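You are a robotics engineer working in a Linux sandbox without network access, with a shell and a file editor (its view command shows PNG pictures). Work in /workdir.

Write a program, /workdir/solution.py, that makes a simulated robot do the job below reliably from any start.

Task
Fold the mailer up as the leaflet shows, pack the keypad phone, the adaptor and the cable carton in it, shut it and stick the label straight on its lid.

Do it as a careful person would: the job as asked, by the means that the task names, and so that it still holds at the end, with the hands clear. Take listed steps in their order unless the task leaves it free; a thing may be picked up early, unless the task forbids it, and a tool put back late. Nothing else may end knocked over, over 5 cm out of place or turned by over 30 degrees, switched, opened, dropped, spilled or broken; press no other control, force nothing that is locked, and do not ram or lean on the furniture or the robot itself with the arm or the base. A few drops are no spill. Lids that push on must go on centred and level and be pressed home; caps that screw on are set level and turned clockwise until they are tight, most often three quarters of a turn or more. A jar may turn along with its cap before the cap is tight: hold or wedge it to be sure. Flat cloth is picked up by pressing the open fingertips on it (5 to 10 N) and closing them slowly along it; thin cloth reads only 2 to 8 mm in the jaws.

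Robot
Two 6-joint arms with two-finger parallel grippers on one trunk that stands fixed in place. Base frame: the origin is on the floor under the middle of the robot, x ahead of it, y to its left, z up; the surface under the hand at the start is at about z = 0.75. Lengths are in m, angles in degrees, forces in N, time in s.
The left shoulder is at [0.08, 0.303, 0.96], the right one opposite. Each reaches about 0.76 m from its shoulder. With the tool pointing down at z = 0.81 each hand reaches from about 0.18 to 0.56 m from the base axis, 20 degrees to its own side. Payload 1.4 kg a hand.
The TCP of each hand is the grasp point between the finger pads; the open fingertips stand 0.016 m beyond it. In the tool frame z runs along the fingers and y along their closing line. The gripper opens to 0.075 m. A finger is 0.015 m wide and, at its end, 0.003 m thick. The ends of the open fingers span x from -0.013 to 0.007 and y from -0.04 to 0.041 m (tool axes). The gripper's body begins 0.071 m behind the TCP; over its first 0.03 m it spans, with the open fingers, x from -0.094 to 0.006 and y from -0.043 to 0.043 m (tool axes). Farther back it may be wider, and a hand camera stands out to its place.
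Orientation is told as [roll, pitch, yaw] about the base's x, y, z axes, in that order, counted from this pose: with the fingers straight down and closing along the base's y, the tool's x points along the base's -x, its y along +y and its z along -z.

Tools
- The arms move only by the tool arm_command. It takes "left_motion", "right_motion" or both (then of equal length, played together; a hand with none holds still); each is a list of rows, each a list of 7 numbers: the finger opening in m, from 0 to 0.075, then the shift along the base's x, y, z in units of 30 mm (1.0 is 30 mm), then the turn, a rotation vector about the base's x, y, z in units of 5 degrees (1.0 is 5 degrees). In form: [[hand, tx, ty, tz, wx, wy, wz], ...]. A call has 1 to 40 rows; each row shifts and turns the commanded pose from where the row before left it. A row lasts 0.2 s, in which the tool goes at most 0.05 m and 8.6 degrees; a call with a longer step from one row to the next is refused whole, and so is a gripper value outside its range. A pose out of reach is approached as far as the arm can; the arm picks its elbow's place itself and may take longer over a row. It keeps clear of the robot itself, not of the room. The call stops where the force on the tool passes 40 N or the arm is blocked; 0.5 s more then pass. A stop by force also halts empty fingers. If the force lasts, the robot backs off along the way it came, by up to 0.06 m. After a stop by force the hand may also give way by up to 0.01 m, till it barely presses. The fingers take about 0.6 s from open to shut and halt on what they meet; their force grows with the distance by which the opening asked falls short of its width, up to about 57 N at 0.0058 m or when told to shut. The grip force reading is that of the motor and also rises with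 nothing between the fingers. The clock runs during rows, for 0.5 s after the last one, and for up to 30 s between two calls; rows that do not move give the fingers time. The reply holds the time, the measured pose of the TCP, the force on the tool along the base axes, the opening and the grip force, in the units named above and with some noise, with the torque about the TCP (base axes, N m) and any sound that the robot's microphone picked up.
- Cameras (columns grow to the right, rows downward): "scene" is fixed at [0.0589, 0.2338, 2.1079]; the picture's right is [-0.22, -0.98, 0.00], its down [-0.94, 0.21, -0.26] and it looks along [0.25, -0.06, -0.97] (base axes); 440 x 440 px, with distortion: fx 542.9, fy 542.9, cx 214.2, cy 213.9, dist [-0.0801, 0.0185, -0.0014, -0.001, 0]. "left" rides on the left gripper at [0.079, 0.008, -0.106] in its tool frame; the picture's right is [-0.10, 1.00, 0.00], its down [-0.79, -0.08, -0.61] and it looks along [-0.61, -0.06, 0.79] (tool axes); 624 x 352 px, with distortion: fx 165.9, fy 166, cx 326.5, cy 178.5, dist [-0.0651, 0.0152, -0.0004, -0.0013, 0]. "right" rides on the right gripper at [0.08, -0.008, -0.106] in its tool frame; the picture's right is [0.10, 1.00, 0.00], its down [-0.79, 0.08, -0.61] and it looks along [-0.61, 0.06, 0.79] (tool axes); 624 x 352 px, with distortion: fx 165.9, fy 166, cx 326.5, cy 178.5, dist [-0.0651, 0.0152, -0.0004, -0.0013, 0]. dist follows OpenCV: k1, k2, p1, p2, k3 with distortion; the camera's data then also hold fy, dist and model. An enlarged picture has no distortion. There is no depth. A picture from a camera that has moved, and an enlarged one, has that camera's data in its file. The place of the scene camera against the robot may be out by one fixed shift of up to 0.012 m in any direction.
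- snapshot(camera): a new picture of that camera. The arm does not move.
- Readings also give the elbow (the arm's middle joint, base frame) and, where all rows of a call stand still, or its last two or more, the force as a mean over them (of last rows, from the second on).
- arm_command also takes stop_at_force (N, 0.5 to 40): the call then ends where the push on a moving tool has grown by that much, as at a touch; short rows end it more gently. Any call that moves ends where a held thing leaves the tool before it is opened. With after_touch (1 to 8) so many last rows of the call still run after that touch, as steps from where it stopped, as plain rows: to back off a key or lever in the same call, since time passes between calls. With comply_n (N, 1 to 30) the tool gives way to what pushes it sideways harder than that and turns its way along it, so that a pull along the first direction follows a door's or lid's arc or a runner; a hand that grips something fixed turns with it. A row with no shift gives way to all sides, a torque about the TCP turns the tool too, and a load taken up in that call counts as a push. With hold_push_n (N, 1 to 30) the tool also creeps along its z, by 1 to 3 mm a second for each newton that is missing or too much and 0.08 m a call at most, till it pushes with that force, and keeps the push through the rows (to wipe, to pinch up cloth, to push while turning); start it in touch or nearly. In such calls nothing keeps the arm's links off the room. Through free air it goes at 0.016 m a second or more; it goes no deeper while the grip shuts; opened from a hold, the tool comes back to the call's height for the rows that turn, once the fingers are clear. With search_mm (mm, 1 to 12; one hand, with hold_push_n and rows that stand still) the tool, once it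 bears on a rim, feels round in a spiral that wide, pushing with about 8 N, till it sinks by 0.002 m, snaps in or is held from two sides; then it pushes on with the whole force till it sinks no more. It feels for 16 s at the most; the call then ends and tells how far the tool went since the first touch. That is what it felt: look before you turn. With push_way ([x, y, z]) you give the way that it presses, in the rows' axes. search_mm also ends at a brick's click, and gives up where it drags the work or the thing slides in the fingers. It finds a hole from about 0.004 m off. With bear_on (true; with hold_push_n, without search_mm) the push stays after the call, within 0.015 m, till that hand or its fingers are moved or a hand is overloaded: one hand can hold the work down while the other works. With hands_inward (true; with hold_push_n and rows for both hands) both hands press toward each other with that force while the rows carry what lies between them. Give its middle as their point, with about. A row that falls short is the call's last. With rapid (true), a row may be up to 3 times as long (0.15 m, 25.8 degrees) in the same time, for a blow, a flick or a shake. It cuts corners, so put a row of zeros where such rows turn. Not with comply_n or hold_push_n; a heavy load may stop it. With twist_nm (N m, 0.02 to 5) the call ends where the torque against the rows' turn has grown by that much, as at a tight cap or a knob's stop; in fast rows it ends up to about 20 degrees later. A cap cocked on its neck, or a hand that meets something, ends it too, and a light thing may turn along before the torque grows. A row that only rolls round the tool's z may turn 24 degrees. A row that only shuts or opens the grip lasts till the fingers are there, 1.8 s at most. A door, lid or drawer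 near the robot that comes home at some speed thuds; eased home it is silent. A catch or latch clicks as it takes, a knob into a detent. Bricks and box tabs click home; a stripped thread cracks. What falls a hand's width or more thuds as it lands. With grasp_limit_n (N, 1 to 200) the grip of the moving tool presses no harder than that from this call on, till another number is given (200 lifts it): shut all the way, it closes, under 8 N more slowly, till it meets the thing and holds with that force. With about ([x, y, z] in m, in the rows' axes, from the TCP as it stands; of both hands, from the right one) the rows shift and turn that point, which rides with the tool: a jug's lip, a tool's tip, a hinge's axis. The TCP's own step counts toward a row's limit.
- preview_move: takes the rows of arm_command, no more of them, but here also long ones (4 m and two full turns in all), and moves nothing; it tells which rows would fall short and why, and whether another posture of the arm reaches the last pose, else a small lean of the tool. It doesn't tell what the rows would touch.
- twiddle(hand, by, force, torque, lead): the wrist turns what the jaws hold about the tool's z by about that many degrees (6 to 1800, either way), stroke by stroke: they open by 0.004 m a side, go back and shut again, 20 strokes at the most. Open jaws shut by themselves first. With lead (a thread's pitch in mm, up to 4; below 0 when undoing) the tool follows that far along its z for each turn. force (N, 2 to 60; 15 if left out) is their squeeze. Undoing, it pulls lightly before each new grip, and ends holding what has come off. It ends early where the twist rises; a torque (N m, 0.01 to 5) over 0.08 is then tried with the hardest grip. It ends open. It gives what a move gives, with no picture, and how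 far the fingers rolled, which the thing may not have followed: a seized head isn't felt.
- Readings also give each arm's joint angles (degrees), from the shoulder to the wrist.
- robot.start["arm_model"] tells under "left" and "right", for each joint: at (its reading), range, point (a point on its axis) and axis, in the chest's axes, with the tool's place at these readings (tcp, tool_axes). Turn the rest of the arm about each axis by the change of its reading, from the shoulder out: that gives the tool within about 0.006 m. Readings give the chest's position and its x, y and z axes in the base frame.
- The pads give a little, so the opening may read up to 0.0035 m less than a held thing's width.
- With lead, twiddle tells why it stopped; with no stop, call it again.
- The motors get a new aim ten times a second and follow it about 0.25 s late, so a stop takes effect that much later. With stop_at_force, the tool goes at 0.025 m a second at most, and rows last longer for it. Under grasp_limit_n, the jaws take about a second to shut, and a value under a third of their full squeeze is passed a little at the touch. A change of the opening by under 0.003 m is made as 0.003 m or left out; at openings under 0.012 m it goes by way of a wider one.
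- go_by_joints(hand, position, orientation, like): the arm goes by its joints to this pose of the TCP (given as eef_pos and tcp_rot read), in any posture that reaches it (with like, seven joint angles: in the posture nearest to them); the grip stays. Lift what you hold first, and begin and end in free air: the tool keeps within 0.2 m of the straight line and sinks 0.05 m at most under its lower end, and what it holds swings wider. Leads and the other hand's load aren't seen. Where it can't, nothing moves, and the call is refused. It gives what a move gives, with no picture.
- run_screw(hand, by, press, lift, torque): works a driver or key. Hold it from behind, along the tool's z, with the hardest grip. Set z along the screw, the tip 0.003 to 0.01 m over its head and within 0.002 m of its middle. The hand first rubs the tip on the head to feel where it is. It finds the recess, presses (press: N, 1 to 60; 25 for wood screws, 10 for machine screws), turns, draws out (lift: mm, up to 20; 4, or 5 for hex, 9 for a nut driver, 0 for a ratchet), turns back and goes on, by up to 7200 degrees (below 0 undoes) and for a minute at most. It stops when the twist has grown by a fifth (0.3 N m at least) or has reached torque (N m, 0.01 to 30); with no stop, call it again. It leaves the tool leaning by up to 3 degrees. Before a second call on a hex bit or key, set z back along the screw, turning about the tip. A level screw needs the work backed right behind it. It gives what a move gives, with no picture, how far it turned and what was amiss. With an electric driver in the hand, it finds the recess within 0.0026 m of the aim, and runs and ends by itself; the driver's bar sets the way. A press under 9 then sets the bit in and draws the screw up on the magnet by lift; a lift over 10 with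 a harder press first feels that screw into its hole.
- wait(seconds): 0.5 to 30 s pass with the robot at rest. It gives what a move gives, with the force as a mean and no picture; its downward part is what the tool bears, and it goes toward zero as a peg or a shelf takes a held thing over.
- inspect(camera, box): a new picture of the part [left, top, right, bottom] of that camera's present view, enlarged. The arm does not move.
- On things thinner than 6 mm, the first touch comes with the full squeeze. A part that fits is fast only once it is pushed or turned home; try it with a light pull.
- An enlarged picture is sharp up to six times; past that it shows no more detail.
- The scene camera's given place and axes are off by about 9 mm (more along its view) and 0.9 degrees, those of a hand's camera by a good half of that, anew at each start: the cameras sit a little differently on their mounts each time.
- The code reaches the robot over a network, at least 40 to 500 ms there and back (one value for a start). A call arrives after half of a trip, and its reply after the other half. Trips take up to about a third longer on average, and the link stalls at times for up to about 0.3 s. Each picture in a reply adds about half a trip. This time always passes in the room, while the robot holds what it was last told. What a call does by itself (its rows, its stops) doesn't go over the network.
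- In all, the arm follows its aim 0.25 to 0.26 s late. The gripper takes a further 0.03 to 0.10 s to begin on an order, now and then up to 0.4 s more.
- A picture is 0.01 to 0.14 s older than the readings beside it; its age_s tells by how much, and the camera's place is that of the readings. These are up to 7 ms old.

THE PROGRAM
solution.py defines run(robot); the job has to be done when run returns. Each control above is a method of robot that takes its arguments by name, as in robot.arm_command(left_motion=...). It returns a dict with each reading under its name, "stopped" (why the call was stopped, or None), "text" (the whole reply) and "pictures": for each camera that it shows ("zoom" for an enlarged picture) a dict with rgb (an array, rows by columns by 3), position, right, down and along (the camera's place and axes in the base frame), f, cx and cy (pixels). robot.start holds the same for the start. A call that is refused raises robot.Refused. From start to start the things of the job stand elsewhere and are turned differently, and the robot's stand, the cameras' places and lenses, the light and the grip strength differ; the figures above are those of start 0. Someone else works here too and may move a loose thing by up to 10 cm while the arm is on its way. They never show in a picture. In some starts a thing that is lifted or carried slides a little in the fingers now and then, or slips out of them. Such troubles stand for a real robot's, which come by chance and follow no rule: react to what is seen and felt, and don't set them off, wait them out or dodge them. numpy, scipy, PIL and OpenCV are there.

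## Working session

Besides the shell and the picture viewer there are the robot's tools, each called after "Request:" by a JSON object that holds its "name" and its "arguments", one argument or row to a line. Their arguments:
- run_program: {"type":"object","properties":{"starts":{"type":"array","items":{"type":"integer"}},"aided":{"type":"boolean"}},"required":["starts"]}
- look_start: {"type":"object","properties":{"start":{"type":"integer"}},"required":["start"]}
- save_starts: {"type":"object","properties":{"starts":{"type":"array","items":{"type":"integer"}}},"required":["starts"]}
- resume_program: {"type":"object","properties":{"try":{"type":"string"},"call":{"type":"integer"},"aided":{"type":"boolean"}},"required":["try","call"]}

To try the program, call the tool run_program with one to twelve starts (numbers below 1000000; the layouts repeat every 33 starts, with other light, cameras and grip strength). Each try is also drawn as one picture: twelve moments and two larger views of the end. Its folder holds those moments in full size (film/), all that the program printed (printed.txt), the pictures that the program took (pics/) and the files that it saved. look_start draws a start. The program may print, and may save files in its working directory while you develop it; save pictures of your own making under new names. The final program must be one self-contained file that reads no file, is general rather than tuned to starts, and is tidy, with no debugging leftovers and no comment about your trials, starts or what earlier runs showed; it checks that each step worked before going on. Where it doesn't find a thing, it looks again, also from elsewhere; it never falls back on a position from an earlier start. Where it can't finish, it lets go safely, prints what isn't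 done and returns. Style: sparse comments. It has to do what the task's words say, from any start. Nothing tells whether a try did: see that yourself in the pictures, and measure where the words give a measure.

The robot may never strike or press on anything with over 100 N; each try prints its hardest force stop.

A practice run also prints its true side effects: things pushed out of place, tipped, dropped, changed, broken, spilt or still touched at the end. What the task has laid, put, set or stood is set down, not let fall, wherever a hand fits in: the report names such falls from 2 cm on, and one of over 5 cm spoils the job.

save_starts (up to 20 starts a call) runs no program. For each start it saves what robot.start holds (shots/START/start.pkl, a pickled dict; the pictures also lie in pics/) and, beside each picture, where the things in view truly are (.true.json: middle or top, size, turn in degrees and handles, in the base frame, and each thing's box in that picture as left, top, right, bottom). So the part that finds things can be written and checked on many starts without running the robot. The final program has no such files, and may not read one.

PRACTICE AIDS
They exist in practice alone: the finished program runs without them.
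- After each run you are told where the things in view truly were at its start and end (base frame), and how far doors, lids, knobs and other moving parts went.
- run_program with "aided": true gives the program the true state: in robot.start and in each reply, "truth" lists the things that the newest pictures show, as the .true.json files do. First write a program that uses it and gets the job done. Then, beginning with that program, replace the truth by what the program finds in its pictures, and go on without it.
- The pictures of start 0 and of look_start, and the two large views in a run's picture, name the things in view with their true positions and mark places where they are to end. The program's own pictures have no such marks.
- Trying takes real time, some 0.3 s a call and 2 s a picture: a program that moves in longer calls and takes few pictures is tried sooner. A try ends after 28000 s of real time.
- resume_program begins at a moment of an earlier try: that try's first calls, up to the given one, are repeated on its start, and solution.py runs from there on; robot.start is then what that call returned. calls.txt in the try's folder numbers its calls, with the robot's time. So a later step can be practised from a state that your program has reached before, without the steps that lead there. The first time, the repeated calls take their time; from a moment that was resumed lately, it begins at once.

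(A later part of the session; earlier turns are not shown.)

```bash
cd /workdir; cat src/d_job.py src/e_fold.py
```

```text
PARK = {"left": (0.23, 0.55, 0.98), "right": (0.25, -0.48, 0.98)}


def lean(hand, pitch=0.0, roll=0.0, yaw=0.0, swing=0.0):
    """A tool turned by yaw towards the other hand, its top leant out to its own side and to the robot,
    and the whole then swung round from that side towards the robot."""
    return rz(SIDE[hand] * swing) @ ry(-pitch) @ rx(-SIDE[hand] * roll) @ rz(-SIDE[hand] * yaw)


def parked(hand):
    return Pose(vec(*PARK[hand]), rz(SIDE[hand] * 30) @ DOWN, OPEN)


class Job:
    def __init__(self, robot):
        self.rig = Rig(robot)
        self.arm = self.rig.arm
        self.eyes = Eyes(self.rig)
        self.mailer = Mailer(Frame(0.4, 0, 0))
        self.things = things_to_pack()
        self.label = self.room = self.plan = self.relief = None

    @property
    def frame(self):
        return self.mailer.frame

    def pose(self, *arguments, **named):
        return self.mailer.frame.pose(*arguments, **named)

    def park(self, *hands):
        away = {h: parked(h) for h in hands if np.linalg.norm(self.arm[h].aim.p - PARK[h]) > 0.002}
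        if away:
            self.rig.move(0.04, 7.5, **away)

    def views(self, regions, hands):
        """Pictures of these round regions of the bench, and then of the bench as these hands see it."""
        for centre, radius in regions:
            yield self.eyes.overview(centre, radius), centre, radius
        for hand, (x, y, yaw) in itertools.product(hands, ((0.36, 0.38, 0), (0.3, 0.3, -35))):
            self.rig.move(0.04, 7.5, **{hand: Pose(vec(x, SIDE[hand] * y, 1.02), rz(SIDE[hand] * yaw) @ DOWN, OPEN)})
            view = self.eyes.look(hand)
            self.park(hand)
            yield view, vec(0.48, SIDE[hand] * 0.25, BENCH), 0.3

    def find_blank(self):
        for view, _, _ in self.views([(vec(x, 0, BENCH), radius) for x, radius in ((0.45, 0.45), (0.5, 0.36), (0.45, 0.55))], HANDS):
            score, mailer = search_blank(view)
            x, _, share = fit_outline(lambda x: ([view], mailer.varied(x)), vec(0.02, 0.02, 0.1), (6, 4, 3))
            if score > 0.6 and share > 0.3:
                self.mailer = mailer.varied(x)
                return
        raise Trouble("the flat mailer is not to be seen")

    def measure(self, names, span, variants=({},)):
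        """The share of the mailer that is seen, and the best fitting variant with its place and these folds measured."""
        view = self.eyes.overview(self.frame.out((0.02, 0, 0.03)), 0.24 + span)
        relief, free = Relief(view), tuple(dict.fromkeys(("lid" if self.mailer.folds["right outer"] else "back", *names)))
        rough = [match_shape(view, Mailer(self.frame, self.mailer.folds | folds), names, span) for folds in variants]
        mailer, share = max((relief.match(mailer, free) for mailer in rough), key=lambda found: found[1])
        return share, mailer, relief

    def track(self, *names, variants=({},)):
        """Follows the mailer, looking farther afield if need be; says whether it was seen."""
        found = self.measure(names, 0.03, variants)
        if found[0] < 0.24:
            found = max(found, self.measure(names, 0.12, variants), key=lambda found: found[0])
        share, mailer, self.relief = found
        if share > 0.15:
            self.mailer = mailer
        return share > 0.15

    def find(self, *names):
        """Follows the mailer with the hands out of the way."""
        self.park(*HANDS)
        if not (self.track(*names) or self.track("back", "lid", *names)):
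            raise Trouble("the mailer is not to be seen")

    def see_folds(self, *names):
        """Reads these folds off the last picture of the mailer."""
        for name in names:
            self.mailer.folds[name] = self.relief.fold(self.mailer, name, range(-15, 111, 5))

    def calibrate(self, frame, places):
        shots, tips = [self.eyes.take("scene", self.eyes.scene_box(self.frame.out((0.07, 0, 0)), 0.29))], []
        for hand in HANDS:
            close = []
            for u, v, z, *turn in places:
                self.rig.move(0.04, 7.5, **{hand: frame.pose((u, SIDE[hand] * v, z), lean(hand, *turn), OPEN)})
                shots.append(self.eyes.take(hand))
                if turn[0] > 20:
                    close.append(self.eyes.take(hand, (256, 110, 396, 210)))
            px = self.eyes.finger_tips(close) if close else None
            if px is not None:
                tips.append((close[0], px))
            self.rig.nudge(hand, (0, 0, 0.06), 0.04)
            self.park(hand)
        self.mailer, misfit = self.eyes.calibrate(shots, tips, self.mailer)
        return misfit

    def touch(self, p, turn, force=(0, 0, 0)):
        """The pose of the shut fingers whose lowest corner is at the height of p."""
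        R = turn @ DOWN
        return self.pose(vec(*p) + (0, 0, 0.0055 * abs(R[2, 0]) + 0.003 * abs(R[2, 1])), turn, 0, push=force)

    def drag_spots(self, hand, frames):
        """The places on the blank that this hand can follow through the frames, each with its track and pose."""
        for spot in DRAG_SPOTS:
            track = np.array([f.out(spot) for f in frames])
            if (SIDE[hand] * track[:, 1]).min() < -0.07 or track[:, 0].min() < max(0.29, self.room.edge + 0.02):
                continue
            for pitch in (5, 16, 27):
                first = self.touch(spot, rz(-self.frame.yaw) @ lean(hand, pitch, 22, 45))
                poses = [first.shifted(p - track[0]) for p in track]
                if (self.arm[hand].reaches(*(p.shifted(0.03 * first.R[:, 2] + 0.03 * UP) for p in poses))
                        and min(self.room.clearance(hand_cloud(0) @ p.R.T + p.p) for p in poses) > 0.008):
                    yield track, poses, pitch
                    break

    def drag(self, frames):
        """Presses two fingertips, far apart, on the flat blank and slides it through the frames."""
        frames = [self.frame] + frames
        pairs = [(np.linalg.norm(a[0][0] - b[0][0]) - 0.002 * (a[2] + b[2]), a[1], b[1])
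                 for a, b in itertools.product(*(list(self.drag_spots(h, frames)) for h in HANDS))
                 if (a[0] - b[0])[:, 1].min() > 0.11]
        if not pairs:
            return False
        paths, ways = {}, dict(zip(HANDS, max(pairs, key=lambda pair: pair[0])[1:]))
        for hand, way in ways.items():
            paths[hand] = [way[0].shifted(0.01 * UP), way[0], way[0].pushing(-6 * UP)]
            for a, b in zip(way, way[1:]):
                push = 3.2 * (b.p - a.p) / max(0.004, np.linalg.norm(b.p - a.p)) - 6 * UP
                paths[hand] += [a.pushing(push), b.pushing(push)]
        self.rig.move(0.04, 7.5, **{h: way[0].shifted(0.08 * UP) for h, way in ways.items()})
        moved = self.rig.move(0.012, **paths)
        for _ in range(2):
            if moved and max(np.linalg.norm(self.arm[h].lag[:2]) for h in HANDS) > 0.004:
                for hand in HANDS:
                    self.arm[hand].lean_in(2, (1, 1, 0))
                moved = self.rig.move(0.012, **{h: self.arm[h].aim for h in HANDS})
        for hand in HANDS:
            self.rig.relax(hand)
        ends = {h: ways[h][-1].shifted((self.arm[h].actual.p - ways[h][-1].p) * (1, 1, 0)) for h in HANDS}
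        self.rig.move(0.015, **{h: [end.pushing(-6 * UP), end, end.shifted(0.015 * UP)] for h, end in ends.items()})
        self.rig.move(0.04, **{h: end.shifted(0.1 * UP) for h, end in ends.items()})
        self.park(*HANDS)
        return True


DRAG_SPOTS = [(u, s * v, Mailer.CARD) for u, v in ((0, 0.2), (0, 0.13), (0, 0.06), (-0.085, 0.115), (-0.09, 0.05), (0.085, 0.115),
                                                   (0.09, 0.04), (0.18, 0.11), (0.17, 0.04), (0.245, 0.04)) for s in (1, -1)]
ROUGH = ((-0.02, 0.06, 0.12, 10, 10, 30), (0.0, 0.12, 0.12, 0, 25, 90))
FINE = ((0.0, 0.22, 0.09, 0, 10, 90), (0.08, 0.15, 0.09, 25, 30, 70), (-0.02, 0.12, 0.09, 0, 40, 90),
        (-0.11, 0.02, 0.07, 5, 10, 80), (-0.04, -0.03, 0.09, 30, 20, 40), (-0.07, 0.15, 0.06, -5, -10, 0),
        (0.0, 0.08, 0.08, 30, 0, -20), (-0.02, 0.02, 0.04, 15, 0, 0))


FRONT_CREASE, BACK_CREASE = vec(-0.054, 0, 0.0015), vec(0.054, 0, 0.0015)


class Folder(Job):
    def finger(self, p, turn, w=0.0, side=(1, 0, 0), push=(0, 0, 0)):
        """The pose that puts the end of the pad on that side at p."""
        y = np.sign((turn @ DOWN)[:, 1] @ vec(*side)) * w / 2
        return self.pose(p, turn, w, (0, y, TIP), push)

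    def hold(self, hand, u, v, turn, force=20, over=0.07):
        on, arm = self.touch((u, v, Mailer.CARD), turn), self.arm[hand]
        self.rig.move(0.04, 7.5, **{hand: on.shifted(over * UP)})
        self.rig.move(0.015, **{hand: [on.shifted(0.006 * UP), on, on.pushing(-0.6 * force * UP)]})
        on = on.shifted(-arm.lag * UP)
        return any(self.rig.move(0.015, **{hand: on.pushing(-share * force * UP)}) for share in (1, 0.75, 0.5))

    def let_go(self, hand, way=0.09 * UP):
        free = self.arm[hand].aim.eased()
        self.rig.relax(hand)
        self.rig.move(0.025, **{hand: [free, free.shifted(0.1 * way), free.shifted(way)]})

    def release(self, hand, w=0.026):
        free = self.arm[hand].aim.eased()
        self.rig.move(0.01, **{hand: free})
        self.rig.move(0.01, rest=1, **{hand: free.opened(w)})
        self.let_go(hand, -0.09 * free.R[:, 2] + 0.02 * UP)

    def leave(self, *hands):
        """Takes these hands off the mailer and out of the way."""
        for hand in hands:
            if not self.arm[hand].aim.w and self.arm[hand].aim.p[2] < BENCH + 0.075:
                self.release(hand)
        self.park(*hands)

    def squeeze(self, hand):
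        return self.rig.reply[hand + "_grasp_force"]

    def pinches(self, hand):
        return not self.arm[hand].aim.w and 0.001 < self.arm[hand].reading.w < 0.012

    def pry_front(self, u=-0.043):
        """With one finger on the floor and one at the edge, cracks the front crease; says whether the edge came along."""
        def span(angle=0, w=OPEN, far=0, near=0, z=0):
            gap = min(OPEN, w + 0.003)
            pose = self.finger((u, 0.06, Mailer.CARD + z), lean("left", 2.5 - angle, 0, 90), gap, push=(far / 8, 0, -far))
            return pose.pushing(-near * UP, (0, -gap / 2, TIP)).opened(w)

        move, held = self.rig.move, False
        move(0.04, 7.5, left=span(z=0.04))
        self.rig.follow("left", [span(z=0.008)], 0.015, 0)
        move(0.004, left=[span(), span(far=2, near=1), span(far=6, near=2), span(far=15, near=4)])
        for w in OPEN - 0.0032 * np.arange(1, 5):
            move(1, rest=1, left=span(0, w, 17, 4))
            if self.squeeze("left") > 10.5:
                break
        for angles in ((8, 16, 22), (28, 34)):
            move(1, 8.4, left=[span(angle, w, 19, -4) for angle in angles])
            if self.squeeze("left") < 1.5:
                break
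            held = True
        self.rig.relax("left")
        move(0.01, left=[span(angles[-1], w), span(angles[-1], w, z=0.006), span(25, z=0.02), span(10, z=0.07)])
        return held

    def on_front(self, hand, angle, w=0.0, reach=0.036, floor=0, v=0.055, roll=18):
        """Fingers astride the front wall, which stands at this angle on a floor raised about the back crease.

        A wide opening is taken up by the far finger, which keeps the hand off the robot's deck.
        """
        flat = self.pose(FRONT_CREASE + (-reach, SIDE[hand] * v, max(0.0, w / 2 - 0.015)), lean(hand, 90, roll, 90), w)
        return self.frame.swung(self.frame.swung(flat, FRONT_CREASE, ry(angle)), BACK_CREASE, ry(floor))

    def under_front(self, u, z):
        return self.finger((u, -0.055, z), lean("right", 34, 18, 90, 8), 0.07, (-1, 0, 0))

    def scoop_front(self):
        """With the back wall held down, slips a finger under the front wall; says whether it could pinch it."""
        move, follow = self.rig.move, self.rig.follow
        move(0.04, 7.5, right=self.under_front(-0.128, 0.05))
        self.hold("left", 0.088, 0.07, lean("left", -3, 42, 90))
        follow("right", [self.under_front(-0.128, 0.012)], most=0)
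        z = 0.0065
        for u in (-0.126, -0.116, -0.105):
            move(0.005, right=self.under_front(u, z))
            if self.arm["right"].force[2] > 7:
                z += 0.002
                move(right=self.under_front(u, z))
        follow("right", [self.on_front("right", 48, 0.06, 0.047), self.on_front("right", 54, 0.028)], 0.006, 2)
        move(0.008, rest=3, right=self.on_front("right", 54))
        self.rig.relax("right")
        if self.pinches("right"):
            self.mailer.folds["front"] = 50
            return True
        self.release("right")
        self.let_go("left")
        return False

    def crack_back(self):
        """Lifts the floor by the front wall to crack the back crease, then folds the front wall up."""
        move = self.rig.move
        self.rig.follow("right", [self.on_front("right", 54 - 0.68 * f, floor=f) for f in (12, 25, 40, 55, 70)], within=0.004)
        self.rig.relax("right")
        move(0.012, right=[self.on_front("right", 54 - 0.68 * f, floor=f) for f in (55, 40, 25)])
        self.let_go("left", vec(0, 0.06, 0.09))
        move(0.01, right=[self.on_front("right", 47, floor=12)] + [self.on_front("right", a) for a in (54, 70, 88, 108)])
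        move(0.01, right=[self.on_front("right", a) for a in (85, 68, 54)])

    def on_lid(self, angle, w=0.03, v=0.072, behind=0.0015, reach=0.122):
        """Fingers astride the left wing, or shut, with the end of the lower one behind the lid."""
        along, back = vec(cos(angle), 0, sin(angle)), vec(sin(angle), 0, -cos(angle))
        roll = np.interp(angle, (25, 50, 100, 150), (60, 72, 72, 45))
        axis = lean("left", 0, roll, 0, np.interp(angle, (40, 80), (10 + 150 * max(0, self.frame.o[1]), 6)))[:, 2]
        y = unit(cross(axis, ry(max(0, angle - 90)) @ along if w else ry(min(0, angle - 75)) @ back))
        turn = np.column_stack([cross(y, axis), y, axis])
        p = BACK_CREASE + (0, v, 0) + reach * along + behind * back
        return self.finger(p, turn, w, back) if w else self.pose(p, turn, 0, (0.006, 0, TIP))

    def tilt_back(self):
        """With the floor held down, folds the back wall up by the lid till it stays at half height."""
        move, follow = self.rig.move, self.rig.follow
        outside = self.on_lid(21, 0.05, 0.148, 0.012)
        move(0.04, 7.5, left=outside.shifted(0.07 * UP))
        move(0.012, left=[outside, self.on_lid(21, 0.05, 0.115, 0.024), self.on_lid(28, 0.045, 0.09, 0.025)])
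        move(0.008, right=[self.on_front("right", 54, 0.03), self.on_front("right", 57, 0.07, 0.045)])
        away = self.on_front("right", 57, 0.07, 0.074)
        move(0.03, right=[away, away.shifted(0.06 * UP)])
        self.hold("right", -0.03, -0.06, lean("right", 24, 33, 90), 14, 0.11)
        move(0.012, left=self.on_lid(32, 0.045, 0.075, 0.015))
        follow("left", [self.on_lid(a, 0.045) for a in (46, 62, 78, 95, 112)], 0.015, within=0.008)
        self.rig.relax("left")
        move(0.02, left=[self.on_lid(a, 0.045) for a in (95, 78, 62, 48)] + [self.on_lid(46, 0.045, 0.15, 0.008)])
        self.let_go("right", 0.11 * UP)
        self.mailer.folds["back"] = 49

    def raise_back(self):
        """With the side held down, folds the back wall far over, so that it springs back to upright."""
        move, follow, start = self.rig.move, self.rig.follow, self.mailer.folds["back"] - 5
        move(0.04, 7.5, left=self.on_lid(start, 0, 0.155, 0.008))
        self.hold("right", 0, -0.175, lean("right", 5, 20, 0), 19, 0.11)
        move(0.015, left=[self.on_lid(start, 0, 0.1, 0.022), self.on_lid(start + 16, 0, 0.072, 0.012)])
        sweep = ((78, 0.072, 0.122, 0), (96, 0.06, 0.122, 0), (114, 0.045, 0.122, 1), (130, 0.03, 0.115, 2), (142, 0.03, 0.098, 4),
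                 (150, 0.03, 0.088, 7), (153, 0.03, 0.084, 13))
        follow("left", [self.on_lid(a, 0, v, reach=r).pushing(-f * UP) for a, v, r, f in sweep], 0.015, 4, 0.03)
        self.rig.relax("left")
        move(0.02, left=[self.on_lid(a, 0, v, reach=r) for a, v, r in ((148, 0.03, 0.085), (135, 0.04, 0.09), (120, 0.05, 0.1), (100, 0.06, 0.11), (80, 0.07, 0.12))])
        self.let_go("left", self.frame.R @ vec(0, 0.09, 0.02))
        self.let_go("right", 0.12 * UP)
        self.mailer.folds["back"] = 80

    def grip(self, hand, angle, w=0.0, reach=0.034):
        return self.on_front(hand, angle, w, reach, v=0.04, roll=32)

    def take_front(self, hand):
        """Pinches the front wall, from higher up where the robot's deck is in the way, and stands it up."""
        angle, move = self.mailer.folds["front"], self.rig.move
        edge = FRONT_CREASE + ry(angle) @ (-0.062, 0, 0)
        for steeper in range(0, 21, 5):
            way = [self.frame.swung(self.grip(hand, angle, w, reach), edge, ry(steeper)) for w, reach in ((OPEN, 0.072), (0.06, 0.046))]
            way += [self.grip(hand, angle + steeper + 4, 0.03), self.grip(hand, angle + steeper + 6)]
            if self.arm[hand].reaches(*way):
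                break
        move(0.04, 7.5, **{hand: way[0].shifted(0.05 * UP)})
        self.rig.follow(hand, way[:1], 0.02, 0)
        move(0.01, **{hand: way[1:3]})
        move(0.008, rest=3, **{hand: way[3]})
        if self.pinches(hand):
            self.stand_front(hand, 84)

    def stand_front(self, hand, angle, force=12):
        self.rig.move(0.01, **{hand: self.grip(hand, angle).pushing(-force * UP)})
        self.mailer.folds["front"] = angle

    def on_panel(self, name, folds, flat, turn, push=0.0):
        """The shut fingers at a point given on the flat blank, carried along with this panel by these folds."""
        R, t = Mailer(self.frame, self.mailer.folds | folds).placements()[name]
        return self.pose(self.frame.into(R @ vec(*flat) + t), turn, 0).pushing(push * R[:, 2])

    def fold_ear(self, hand, wall, loose=False):
        name, s = f"{hand} {wall} ear", 1 if wall == "back" else -1

        def at(fold, out=None, behind=0.004, push=0.0):
            out = out or np.interp(fold, (10, 50, 100, 140), (0.041, 0.035, 0.035, 0.04))
            turn = lean(hand, np.interp(fold, (45, 110), (46, 33)), 22, 90) if wall == "back" else lean(hand, 12, 25, -55)
            give = np.interp(fold, (95, 170), (0, 20 * loose))
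            return self.on_panel(name, {name: fold, wall: self.mailer.folds[wall] - give}, (s * 0.088, SIDE[hand] * (0.0922 + out), -behind), turn, push)

        first = at(-5, 0.07, 0.018)
        self.rig.move(0.04, 7.5, **{hand: first.shifted(self.frame.R @ vec(-0.02, SIDE[hand] * 0.03, 0.09))})
        self.rig.move(0.015, **{hand: [first, at(-5, 0.043, 0.017)]})
        self.rig.follow(hand, [at(a, push=1.2) for a in (25, 50, 75, 100, 125, 148, 172 if wall == "back" else 166)], most=1.8, within=0.008)
        self.rig.relax(hand)
        self.rig.move(0.015, **{hand: [at(a) for a in (145, 120, 95, 70)] + [at(65, 0.07, 0.01)]})
        self.rig.move(0.04, **{hand: self.arm[hand].aim.shifted(self.frame.R @ vec(-0.01, SIDE[hand] * 0.02, 0.08))})
        self.mailer.folds[name] = 86

    def stand_back(self):
        move, rest = self.rig.move, self.mailer.folds["back"] - 6
        outside = self.on_lid(rest, 0, 0.16, 0.01)
        move(0.04, 7.5, left=outside.shifted(0.04 * UP))
        move(0.02, left=[outside, self.on_lid(rest, 0, 0.09, 0.02)] + [self.on_lid(a, 0, 0.072) for a in (rest + 12, 85, 96)])
        move(0.02, left=[self.on_lid(78, 0, 0.072, 0.01), self.on_lid(76, 0, 0.165, 0.01)])
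        self.mailer.folds["back"] = 82

    def on_side(self, hand, outer, over=0, w=0.0, roll=0, reach=0.04, behind=0.004):
        """The leading fingertip on the inner wall, which is rolled so far over the outer wall."""
        folds = {f"{hand} outer": outer, f"{hand} top": over / 2, f"{hand} inner": over / 2}
        R, t = Mailer(self.frame, folds).placements()[f"{hand} inner"]
        p = self.frame.into(R @ vec(0, SIDE[hand] * (0.1656 + reach), -behind) + t)
        return self.finger(p, lean(hand, 32, roll), w, (0, -SIDE[hand], 0))

    def raise_side(self, hand):
        """Tips the mailer to get under the side, and sweeps it upright; says whether it went up freely."""
        move, holder, s = self.rig.move, OTHER[hand], SIDE[hand]
        level = self.arm[holder].aim.eased()
        tipped = self.frame.swung(level, (0, -s * 0.11, 0), rx(s * 10))
        outside = self.on_side(hand, 14, roll=45, reach=0.085)
        move(0.04, 7.5, **{hand: outside.shifted(0.07 * UP)})
        move(0.01, **{holder: [level, tipped]})
        move(0.015, **{hand: [outside, self.on_side(hand, 16, roll=48, reach=0.048), self.on_side(hand, 26, roll=55, reach=0.044)]})
        move(0.01, **{holder: [level, level.pushing(-12 * UP)]})
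        sweep = [self.on_side(hand, a, roll=r) for a, r in ((42, 55), (58, 50), (74, 40), (90, 25))]
        if self.rig.follow(hand, sweep, within=0.005):
            return True
        self.rig.relax(hand)
        move(0.02, **{hand: [*sweep[1::-1], self.on_side(hand, 30, roll=50, reach=0.09), outside.shifted(0.09 * UP)]})
        return False

    def on_wall(self, hand, w=0.0, z=0.015, v=0.0923, push=(0, 0, 0)):
        return self.pose((0.004, SIDE[hand] * v, z), lean(hand, 32), w, push=vec(*push) * (1, SIDE[hand], 1))

    def roll_side(self, hand):
        """Rolls the inner wall over the ears and pushes its tabs home; says whether it had the side in hand."""
        move = self.rig.move
        path = [self.on_side(hand, 92, a, w, roll) for a, w, roll in
                ((22, 0, 15), (45, 0.02, 8), (68, 0.045, 4), (90, 0.058, 0), (112, 0.058, 0), (135, 0.058, 0))]
        self.rig.follow(hand, path, most=8, within=0.005)
        move(0.008, **{hand: [self.on_wall(hand, 0.058, 0.03, 0.088, (0, 2, -1)), self.on_wall(hand, 0.056, 0.018, push=(0, 2, -1))]})
        self.rig.relax(hand)
        self.rig.clicks = 0
        for attempt in range(4):
            if attempt:
                move(0.01, rest=1, **{hand: [self.on_wall(hand, z=0.016), self.on_wall(hand, 0.04, 0.018)]})
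            move(1, rest=3, **{hand: self.on_wall(hand, z=0.018, push=-3 * UP)})
            if self.arm[hand].reading.w < 0.005:
                return False
            move(1, rest=4, options={"grasp_limit_n": 8}, **{hand: self.on_wall(hand, z=0.018, push=-6 * UP)})
            move(0.005, rest=4, **{hand: self.on_wall(hand, z=0.014, push=-17 * UP)})
            move(0.005, rest=2, options={"grasp_limit_n": 200}, **{hand: self.on_wall(hand, z=0.012, push=-12 * UP)})
            move(rest=1, **{hand: self.arm[hand].aim})
            if self.rig.clicks:
                break
        else:
            raise Trouble(f"the tabs of the {hand} wall did not click home")
        self.mailer.folds |= {f"{hand} outer": 90, f"{hand} top": 81, f"{hand} inner": 99, f"{hand} front ear": 90, f"{hand} back ear": 90}
        return True

    def carry(self, hand, frame):
        """Moves the mailer, held by this hand, to another place; says whether it is still in hand."""
        here, old = self.arm[hand].aim.eased(), self.frame
        if not old.near(frame, 0.008, 3):
            there = Pose(frame.out(old.into(here.p)), frame.R @ old.R.T @ here.R, here.w)
            self.rig.move(0.015, **{hand: [here, here.shifted(0.008 * UP), there.shifted(0.008 * UP)]})
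            self.rig.follow(hand, [there.shifted(0.006 * UP)], most=1)
            self.rig.relax(hand)
            self.rig.move(0.015, **{hand: [there, there.pushing(-12 * UP)]})
            self.mailer.frame = frame
        self.track()
        return self.pinches(hand) and self.frame.near(frame, 0.025, 8)

    def secure(self, hand, stage, take):
        """Has this hand alone hold the mailer, by that grip, at the place that is planned for this stage."""
        for _ in range(5):
            if not self.pinches(hand):
                take(hand)
            if self.pinches(hand):
                self.leave(OTHER[hand])
                if self.carry(hand, Frame(*self.plan[stage])):
                    return
            self.leave(hand)
            self.track(*(() if self.mailer.folds["left outer"] else ("back", "front")))
        raise Trouble("the mailer could not be taken in hand")

    def on_ears(self, hand, u=0.013, z=0.012, w=0.0, push=(0, 0, 0)):
        return self.pose((u, SIDE[hand] * 0.0922, z), lean(hand, 32), w, push=push)

    def straddle_ears(self, hand, u, z):
        self.rig.move(0.04, 7.5, **{hand: self.on_ears(hand, -0.02, 0.1, 0.036)})
        self.rig.follow(hand, [self.on_ears(hand, 0.0, 0.072, 0.036)], 0.02, 0)
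        self.rig.move(0.012, **{hand: self.on_ears(hand, u, z, 0.036)})

    def clamp_ears(self, hand):
        """Takes both ears of one side in one light pinch, slides it down till the walls stand, and grips."""
        def slid(mm, push):
            return self.on_ears(hand, 0.014 - 0.001 * mm, 0.022 - 0.0013 * mm, push=push)

        move, slide = self.rig.move, 0.0
        self.straddle_ears(hand, 0.014, 0.022)
        move(1, rest=6, options={"grasp_limit_n": 6}, **{hand: slid(0, (0, 0, 0))})
        for _ in range(7):
            seen = self.mailer.folds["back"] = self.measure(("back",), 0.02)[1].folds["back"]
            if seen > 84.6 or slide > 13:
                break
            slide += np.clip(0.6 * (86 - seen), 1, 3.5)
            move(0.0015, **{hand: slid(slide, (-1, 0, -2))})
        move(0.003, rest=3, options={"grasp_limit_n": 200}, **{hand: self.arm[hand].aim})
        move(0.003, **{hand: slid(slide, -12 * UP)})

    def take_ears(self, hand):
        self.straddle_ears(hand, 0.013, 0.012)
        self.rig.move(0.01, rest=3, **{hand: self.on_ears(hand)})
        self.rig.move(0.01, **{hand: self.on_ears(hand, push=-12 * UP)})
```

```bash
cd /workdir; cat src/z_run.py; cat dev.py
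```

```text
class Worker(Labeller):
    def learn_cameras(self, places, frame=None):
        """Calibrates on the flat blank; again, if the blank was moved meanwhile."""
        errors = [self.arm[h].errors for h in HANDS] + [self.eyes.scene_error]
        for _ in range(3):
            self.calibrate(frame or self.frame, places)
            fitted = self.frame
            self.find_blank()
            if fitted.near(self.frame, 0.006, 2):
                self.mailer.frame = fitted
                return
            self.arm["left"].errors, self.arm["right"].errors, self.eyes.scene_error = errors
            self.find_blank()
        raise Trouble("the cameras could not be calibrated")

    def survey(self):
        self.park(*HANDS)
        self.find_blank()
        self.learn_cameras(ROUGH, Frame(*np.clip(self.frame.out(MIDDLE / 2)[:2], (0.38, -0.04), (0.43, 0.04)), 0))
        self.find_label()
        for thing in self.things:
            self.locate(thing)
        self.room = Room(self.eyes.look("scene"), self.mailer, self.things, self.label)

    def make_room(self):
        _, self.plan, way, in_way = self.room.plan(self.frame, self.things)
        needed = self.room.needed(self.plan, way)
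        for thing in in_way:
            for _ in range(7):
                self.locate(thing)
                if self.shift(thing, needed):
                    break
            else:
                raise Trouble(f"the {thing.name} could not be moved aside")

    def slide_blank(self):
        goal = self.plan["flat"]
        for attempt in range(14):
            self.find_blank()
            if (abs(wrap(self.frame.place - goal)) < vec(0.007, 0.012, 3) * (1 + attempt / 8)).all():
                return
            way = self.room.way(self.frame, goal, self.things)
            turns = abs(wrap(way[:, 2] - self.frame.yaw))
            for most in (58, 42, 27, 12):
                part = way[:max(2, np.argmax(turns > most))] if turns.max() > most else way
                if self.drag([Frame(*f) for f in part[:1:-3][::-1]] or [Frame(*part[-1])]):
                    break
        raise Trouble("the blank could not be slid into place")

    def place_blank(self):
        self.slide_blank()
        self.learn_cameras(FINE)

    def lift_front(self):
        for attempt in range(8):
            lifted = self.mailer.folds["front"] > 30
            if not lifted:
                if self.mailer.folds["back"] < 10 and not self.frame.near(Frame(*self.plan["flat"]), 0.03, 9):
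                    self.park(*HANDS)
                    self.slide_blank()
                lifted = self.pry_front()
                self.track()
            if lifted or attempt % 2:
                if self.scoop_front():
                    return
                self.find("front")
        raise Trouble("the front wall could not be lifted")

    def fold_ends(self):
        for _ in range(4):
            if self.mailer.folds["back"] < 40:
                self.lift_front()
                self.crack_back()
                self.tilt_back()
            self.raise_back()
            self.find("back", "front")
            if self.mailer.folds["back"] > 65:
                return
        raise Trouble("the back wall could not be folded up")

    def fold_ears(self, hand):
        ears = {wall: f"{hand} {wall} ear" for wall in ("back", "front")}
        for _ in range(2):
            limp = [wall for wall, name in ears.items() if self.mailer.folds[name] < 72]
            for wall in limp:
                self.fold_ear(hand, wall, loose=hand == "left")
            if limp:
                self.park(hand)
                self.track("back")
                self.see_folds(*ears.values())
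        self.mailer.folds |= dict.fromkeys(ears.values(), 88)

    def set_walls(self):
        """Stands both end walls just short of upright, and leaves the left hand holding them so."""
        for attempt in range(8):
            if self.mailer.folds["back"] < 72 - 2 * attempt:
                self.stand_back()
            else:
                self.stand_front("right", 87)
                self.clamp_ears("left")
                if self.pinches("left") and abs(self.mailer.folds["back"] - 86) < 2.5 + attempt / 3:
                    return self.leave("right")
                self.leave("left")
            self.track("back")
        raise Trouble("the end walls do not stand")

    def fold_left_ears(self):
        self.secure("right", "ears", self.take_front)
        self.fold_ears("left")
        self.set_walls()

    def fold_right_ears(self):
        self.fold_ears("right")

    def fold_left_side(self):
        for attempt in range(4):
            if attempt:
                self.leave(*HANDS)
                self.find("back", "front")
                self.secure("right", "ears", self.take_front)
                self.set_walls()
            self.secure("right", "left", self.take_ears)
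            if abs(self.mailer.folds["back"] - 86) < 3.5 + attempt and self.raise_side("left") and self.roll_side("left"):
                return
        raise Trouble("the left side could not be rolled in")

    def fold_right_side(self):
        for _ in range(3):
            self.secure("left", "right", self.take_ears)
            if self.raise_side("right") and self.roll_side("right"):
                self.mailer.folds |= {"front": 89, "back": 89}
                return
            self.leave("right")
        raise Trouble("the right side could not be rolled in")

    def pack_all(self):
        self.secure("left", "pack", self.take_ears)
        self.leave("left")
        for thing in list(self.things):
            self.pack(thing)
        self.find()

    def fold_flaps(self):
        least = {"tuck": 45, "right wing": 82, "left wing": 82}
        for _ in range(4):
            limp = [name for name in least if self.mailer.folds[name] < least[name]]
            if not limp:
                return
            for name in limp:
                hand = "left" if name == "left wing" else "right"
                if not self.pinches(OTHER[hand]):
                    self.leave(hand)
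                self.secure(OTHER[hand], "shut", self.hold_front)
                self.fold_tuck() if name == "tuck" else self.fold_wing(hand)
                self.park(hand)
            self.leave(*HANDS)
            self.find()
            self.see_folds(*least)
        if min(self.mailer.folds[name] - least[name] for name in least) < -10:
            raise Trouble("the flaps of the lid do not stay folded")

    def shut(self):
        for _ in range(4):
            if self.mailer.folds["lid"] < 20:
                self.fold_flaps()
            if self.mailer.folds["lid"] < 62:
                self.shut_lid()
            self.press_lid()
            self.park("left")
            self.mailer.folds["back"] = 91
            if not self.track(variants=[{"lid": a, "tuck": 90 if a > 60 else 66} for a in range(90, -1, -18)]):
                break
            if self.mailer.folds["lid"] > 84:
                return
            self.see_folds("tuck", "left wing", "right wing")
        raise Trouble("the lid could not be shut")

    def stick_label(self):
        for _ in range(3):
            self.take_label()
            goal = Frame(*self.frame.out((0, -0.003, 0))[:2], self.frame.yaw)
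            held, seen = self.lay_label(goal)
            if seen:
                break
            self.rig.nudge("right", (-0.02, -0.05, 0.08), 0.03)
            self.park("right")
        else:
            raise Trouble("the label did not get to the lid")
        self.press_label(held, seen)
        self.track()
        seen = self.see_label(seen)
        if not seen or not seen.near(self.frame, 0.02, 6):
            raise Trouble("the label is not straight on the lid")

    def stand_clear(self):
        """Lets go of whatever the hands hold, without dropping it, and takes them away."""
        for hand, arm in self.arm.items():
            self.rig.relax(hand)
            if arm.actual.p[2] < BENCH + 0.2:
                arm.aim = arm.actual.opened(arm.aim.w)
                self.release(hand, min(OPEN, arm.reading.w + 0.025))
            self.park(hand)

    def steps(self):
        return (self.survey, self.make_room, self.place_blank, self.fold_ends, self.fold_left_ears, self.fold_right_ears,
                self.fold_left_side, self.fold_right_side, self.pack_all, self.fold_flaps, self.shut, self.stick_label)


def run(robot):
    job = Worker(robot)
    steps = job.steps()
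    for k, step in enumerate(steps):
        try:
            step()
        except (Trouble, robot.Refused) as trouble:
            job.stand_clear()
            print(f"Stopped: {trouble}. Not done:", ", ".join(s.__name__.replace("_", " ") for s in steps[k:]))
            return
    print("The mailer is folded, packed, shut and labelled.")


# ---------------- development only ----------------
import base64, pickle, zlib, traceback
import time, builtins
np.set_printoptions(precision=3, suppress=True, linewidth=200)
_log = open('log.txt', 'w')


def print(*a, **k):
    builtins.print(*a, **k, file=_log, flush=True)


Top = Job
while Top.__subclasses__(): Top = Top.__subclasses__()[0]


def freeze(o):
    if isinstance(o, Job): return ('@', 'Job', freeze(vars(o) | {'relief': None}))
    if isinstance(o, Spy): return ('@spy',)
    if isinstance(o, dict): return {k: freeze(v) for k, v in o.items() if k not in ('pictures', 'truth', 'text')}
    if isinstance(o, list): return [freeze(v) for v in o]
    if type(o).__name__ in ('Rig', 'Arm', 'Pose', 'Frame', 'Eyes', 'View', 'Mailer', 'Job', 'Thing', 'Room', 'Map'):
        d = {k: v for k, v in vars(o).items() if not (type(o).__name__ == 'Eyes' and k == 'rig') and k not in ('log', 'hue')}
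        if 'relief' in d: d['relief'] = None
        if 'rgb' in d: d['rgb'] = None
        if type(o).__name__ == 'Map': d = {k: d[k] for k in ('x', 'y', 'cell')}
        return ('@', type(o).__name__, freeze(d))
    return o


def thaw(o, spy):
    if isinstance(o, tuple) and len(o) and isinstance(o[0], str) and o[0] == '@spy': return spy
    if isinstance(o, tuple) and len(o) and isinstance(o[0], str) and o[0] == '@':
        x = object.__new__(Top if o[1] == "Job" else globals()[o[1]]); vars(x).update(thaw(o[2], spy))
        if o[1] == 'Pose' and 'push' in vars(x): x.load = np.r_[x.push, cross(TIP * x.R[:, 2], x.push)]
        return x
    if isinstance(o, dict): return {k: thaw(v, spy) for k, v in o.items()}
    if isinstance(o, list): return [thaw(v, spy) for v in o]
    return o


class Spy:
    def __init__(s, robot):
        s.r = robot; s.start = robot.start; s.Refused = robot.Refused; s.n = 0; s.parts = {}; s.seen = []; s.note(robot.start)
        s.job = None; s.fmax = 0

    def note(s, r):
        s.clock = r.get('clock') or getattr(s, 'clock', 0)
        for t in r.get('truth') or []: s.parts[t['name']] = t
        if r.get('truth'): s.seen = [t['name'] for t in r['truth']]

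    def __getattr__(s, name):
        f = getattr(s.r, name)

        def call(**k):
            r = f(**k); s.n += 1; s.note(r)
            if r['stopped']: print('  [%d] STOP' % s.n, r['stopped'][:200], r.get('left_contact_force'), r.get('right_contact_force'))
            for l in r['text'].split('\n'):
                if name == 'arm_command' and l.strip() and not l.startswith(('clock', 'left_', 'right_', 'chest', 'left joints', 'right joints', 'stops so far', 'stopped in')): print('  [%d] >>' % s.n, l[:220])
            return r
        return call


SPY = None
ONLY = []


def ckpt(name):
    pickle.dump((SPY.n, freeze(SPY.job), SPY.parts), open('ck_%s.pkl' % name, 'wb')); print('== ckpt', name, 'call', SPY.n)


def say(tag='', *hands):
    s, j = SPY, SPY.job
    f = j.mailer.frame; out = '%d %s' % (s.n, tag)
    for h in hands:
        a = j.rig.arm[h]
        out += ' %s%s F%s w%.0f' % (h[0].upper(), np.round(f.into(a.actual.point()) * 1000).astype(int), np.round(a.force @ f.R).astype(int), a.reading.w * 1000) + (' g%.0f' % j.rig.reply[h + '_grasp_force'] if j.rig.reply[h + '_grasp_force'] > 2 and a.reading.w > .001 else '')
    if 'mailer' in s.parts:
        m = s.parts['mailer']
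        out += ' m%s %.0f' % (np.round(f.into(m['centre']) * 1000).astype(int), wrap(m['yaw'] + 90 - f.yaw)) + (' t%.0f' % m['tilt'] if m['tilt'] else '')
        out += ' ' + ' '.join('%s=%.0f' % (''.join(x[0] for x in n.split()[1:]) + ('g' if 'wing' in n else ''), s.parts[n]['now']) for n in sorted(s.seen) if 'now' in s.parts[n] and abs(s.parts[n]['now']) > 1.4 and (not ONLY or any(o in n for o in ONLY)))
    print(out.replace('[ ', '[').replace('[ ', '[').replace('   ', ' ').replace('  ', ' '))


def zoom(c=(0, 0, 0.03), r=0.17):
    return SPY.job.eyes.overview(SPY.job.mailer.frame.out(c), r)


def begin(robot):
    global SPY
    SPY = Spy(robot)
    if STATE:
        SPY.n, frozen, parts = pickle.loads(zlib.decompress(base64.b64decode(STATE)))
        SPY.parts = parts | SPY.parts
        SPY.job = thaw(frozen, SPY); SPY.job.eyes.rig = SPY.job.rig; SPY.job.arm = SPY.job.rig.arm
        if not hasattr(SPY.job.eyes, 'tones'): SPY.job.eyes.tones = {c: View(p).tone() for c, p in robot.start['pictures'].items()}
    else:
        SPY.job = Top(SPY)
    return SPY.job


def cheat(gauge=(0.010, -0.002)):
    m = SPY.parts['mailer']; j = SPY.job
    j.mailer = Mailer(Frame(m['centre'][0] - gauge[0], m['centre'][1] - gauge[1], wrap(m['yaw'] + 90)), j.mailer.folds)


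import sys
QUIET = [False]
_move = Rig.move


def _logged(self, *a, **k):
    ok = _move(self, *a, **k)
    f = sys._getframe(1)
    while f.f_code.co_name in ('nudge', '<lambda>', 'go', '<genexpr>'): f = f.f_back
    if not QUIET[0] and f.f_code.co_name not in ('park', 'calibrate'):
        say('%s+%d' % (f.f_code.co_name[:9], f.f_lineno - f.f_code.co_firstlineno), *[h for h in HANDS if h in k])
    return ok


Rig.move = _logged


_track = Job.track


def _tracked(self, *a, **k):
    r = _track(self, *a, **k); f = self.frame
    print('   track', np.round(f.o[:2] * 1000), '%.1f' % f.yaw, {n: round(self.mailer.folds[n]) for n in a}, r); say('seen')
    return r


Job.track = _tracked


def watch(cls, name, show=None):
    f = getattr(cls, name)

    def g(self, *a, **k):
        r = f(self, *a, **k)
        print('   .%s' % name, *(show(self, r, *a) if show else [r])); return r
    setattr(cls, name, g)


def true_of(name, frame=None):
    t = SPY.parts.get(name)
    if not t: return '-'
    m = SPY.parts['mailer']; f = SPY.job.frame
    if frame == 'box':
        F = Frame(*m['centre'][:2], m['yaw'] + 90); return '%s %.0f t%.0f' % (np.round(F.into(t['centre']) * 1000).astype(int), wrap(t['yaw'] + 90 - F.yaw), t['tilt'])
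    return '%s %.0f t%.0f' % (np.round(frame.into(t['centre']) * 1000).astype(int), wrap(t['yaw'] + 90 - frame.yaw, 180), t['tilt'])


def P3(f): return '(%.3f %.3f %.0f)' % tuple(f.place if isinstance(f, Frame) else f)


watch(Job, 'find_blank', lambda j, r: [P3(j.frame), true_of('mailer', j.frame)])
watch(Job, 'calibrate', lambda j, r, *a: [np.round(r, 1), P3(j.frame), true_of('mailer', j.frame)])
watch(Job, 'measure', lambda j, r, *a: ['%.2f' % r[0], P3(r[1].frame), 'err', true_of('mailer', r[1].frame), {n: round(float(r[1].folds[n]), 1) for n in ('back', 'lid', *a[0])}, [SPY.parts.get('mailer %s' % n, {}).get('now') for n in ('back wall', 'lid', 'front wall')]])
watch(Job, 'see_folds', lambda j, r, *a: ['%s %d/%.0f' % (n, j.mailer.folds[n], now(n.replace('wing', 'lid wing').replace('tuck', 'tuck flap'))) for n in a])
watch(Thing, 'in_place')
watch(Rig, 'previews')
_match = match_shape
MEAS = []


def dump(view, mailer, names, span, kind='meas'):
    d = {k: v for k, v in vars(view).items() if k not in ('log', 'hue', 'rgb')}
    pickle.dump((SPY.n, cv2.imencode('.png', view.rgb[..., ::-1])[1], d, SPY.job.eyes.tones['scene'], mailer.frame.place, dict(mailer.folds), names, span, dict(SPY.parts)),
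                open('%s_%03d.pkl' % (kind, SPY.n), 'wb'))


def match_shape(view, mailer, names, span):
    if SPY.n not in MEAS: MEAS.append(SPY.n); dump(view, SPY.job.mailer, names, span)
    return _match(view, mailer, names, span)


_fit_label = fit_label


def fit_label(view, frame, z, spread, reaches):
    if z == LID: dump(view, Mailer(frame), (), 0, 'lab')
    r = _fit_label(view, frame, z, spread, reaches); print('   .fit_label', P3(r[0]), '%.4f %.2f' % r[1:]); return r


watch(Room, 'plan', lambda j, r, *a: ['%.1f' % r[0], *map(P3, r[1].values()), [t.name for t in r[3]], 'edge %.3f' % j.edge])
watch(Thing, 'search', lambda t, r, *a: [t.name, a[3], '%.2f' % r[0], P3(r[1]), true_of(t.name, r[1])])
watch(Packer, 'pick', lambda j, r, t, *a: [r, t.name, a, 'w%.0f' % (1000 * j.arm['left'].reading.w)])
watch(Packer, 'set_down', lambda j, r, t, *a: [r, t.name, true_of(t.name, 'box')])
for _n in ('scoop_front', 'raise_side', 'roll_side', 'carry', 'travel', 'draw'): watch(Worker, _n)
watch(Packer, 'pack', lambda j, r, t: [t.name, true_of(t.name, 'box')])
watch(Folder, 'pry_front')
watch(Labeller, 'find_label', lambda j, r: [P3(j.label), true_of('label', j.label)])
watch(Labeller, 'pinch_label', lambda j, r: [r, P3(j.label), true_of('label', j.label), j.squeeze('right'), j.arm['right'].reading.w])
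watch(Labeller, 'peel_label', lambda j, r, z: [r, true_of('label', j.label), j.squeeze('right')])
watch(Labeller, 'see_label', lambda j, r, z: [r and (np.round(j.frame.into(r.o) * 1000), '%.1f' % wrap(r.yaw - j.frame.yaw)), true_of('label', 'box')])
watch(Labeller, 'press_label', lambda j, r, *z: [true_of('label', 'box')])


def now(n): return SPY.parts.get('mailer ' + n, {}).get('now', np.nan)


FAILED = {
    'fold_ends': lambda: now('back wall') < 60 or now('front wall') < 25,
    'fold_left_ears': lambda: min(now('left back ear'), now('left front ear')) < 80,
    'fold_right_ears': lambda: min(now('right back ear'), now('right front ear')) < 80,
    'fold_left_side': lambda: now('left outer wall') < 85,
    'fold_right_side': lambda: now('right outer wall') < 85,
    'shut': lambda: now('lid') < 70,
}


def steps(robot, first=None, last=None):
    j = begin(robot); t0 = time.time(); names = [s.__name__ for s in j.steps()]; res = 'all steps'
    for step in j.steps()[names.index(first) if first else 0:names.index(last) + 1 if last else None]:
        try: step()
        except Exception:
            print('#### FAIL', step.__name__, traceback.format_exc()[-700:]); res = 'exception in ' + step.__name__; break
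        print('####', step.__name__, 'call', SPY.n, 't=%.0f' % SPY.clock, 'real %.0f' % (time.time() - t0)); say('####'); ckpt(step.__name__)
        if FAILED.get(step.__name__, bool)(): print('#### ABORT', step.__name__); res = 'bad after ' + step.__name__; break
    builtins.print(res)
    if res != 'all steps':
        try: j.stand_clear()
        except Exception: print('#### extra', traceback.format_exc()[-500:])
    return j
```

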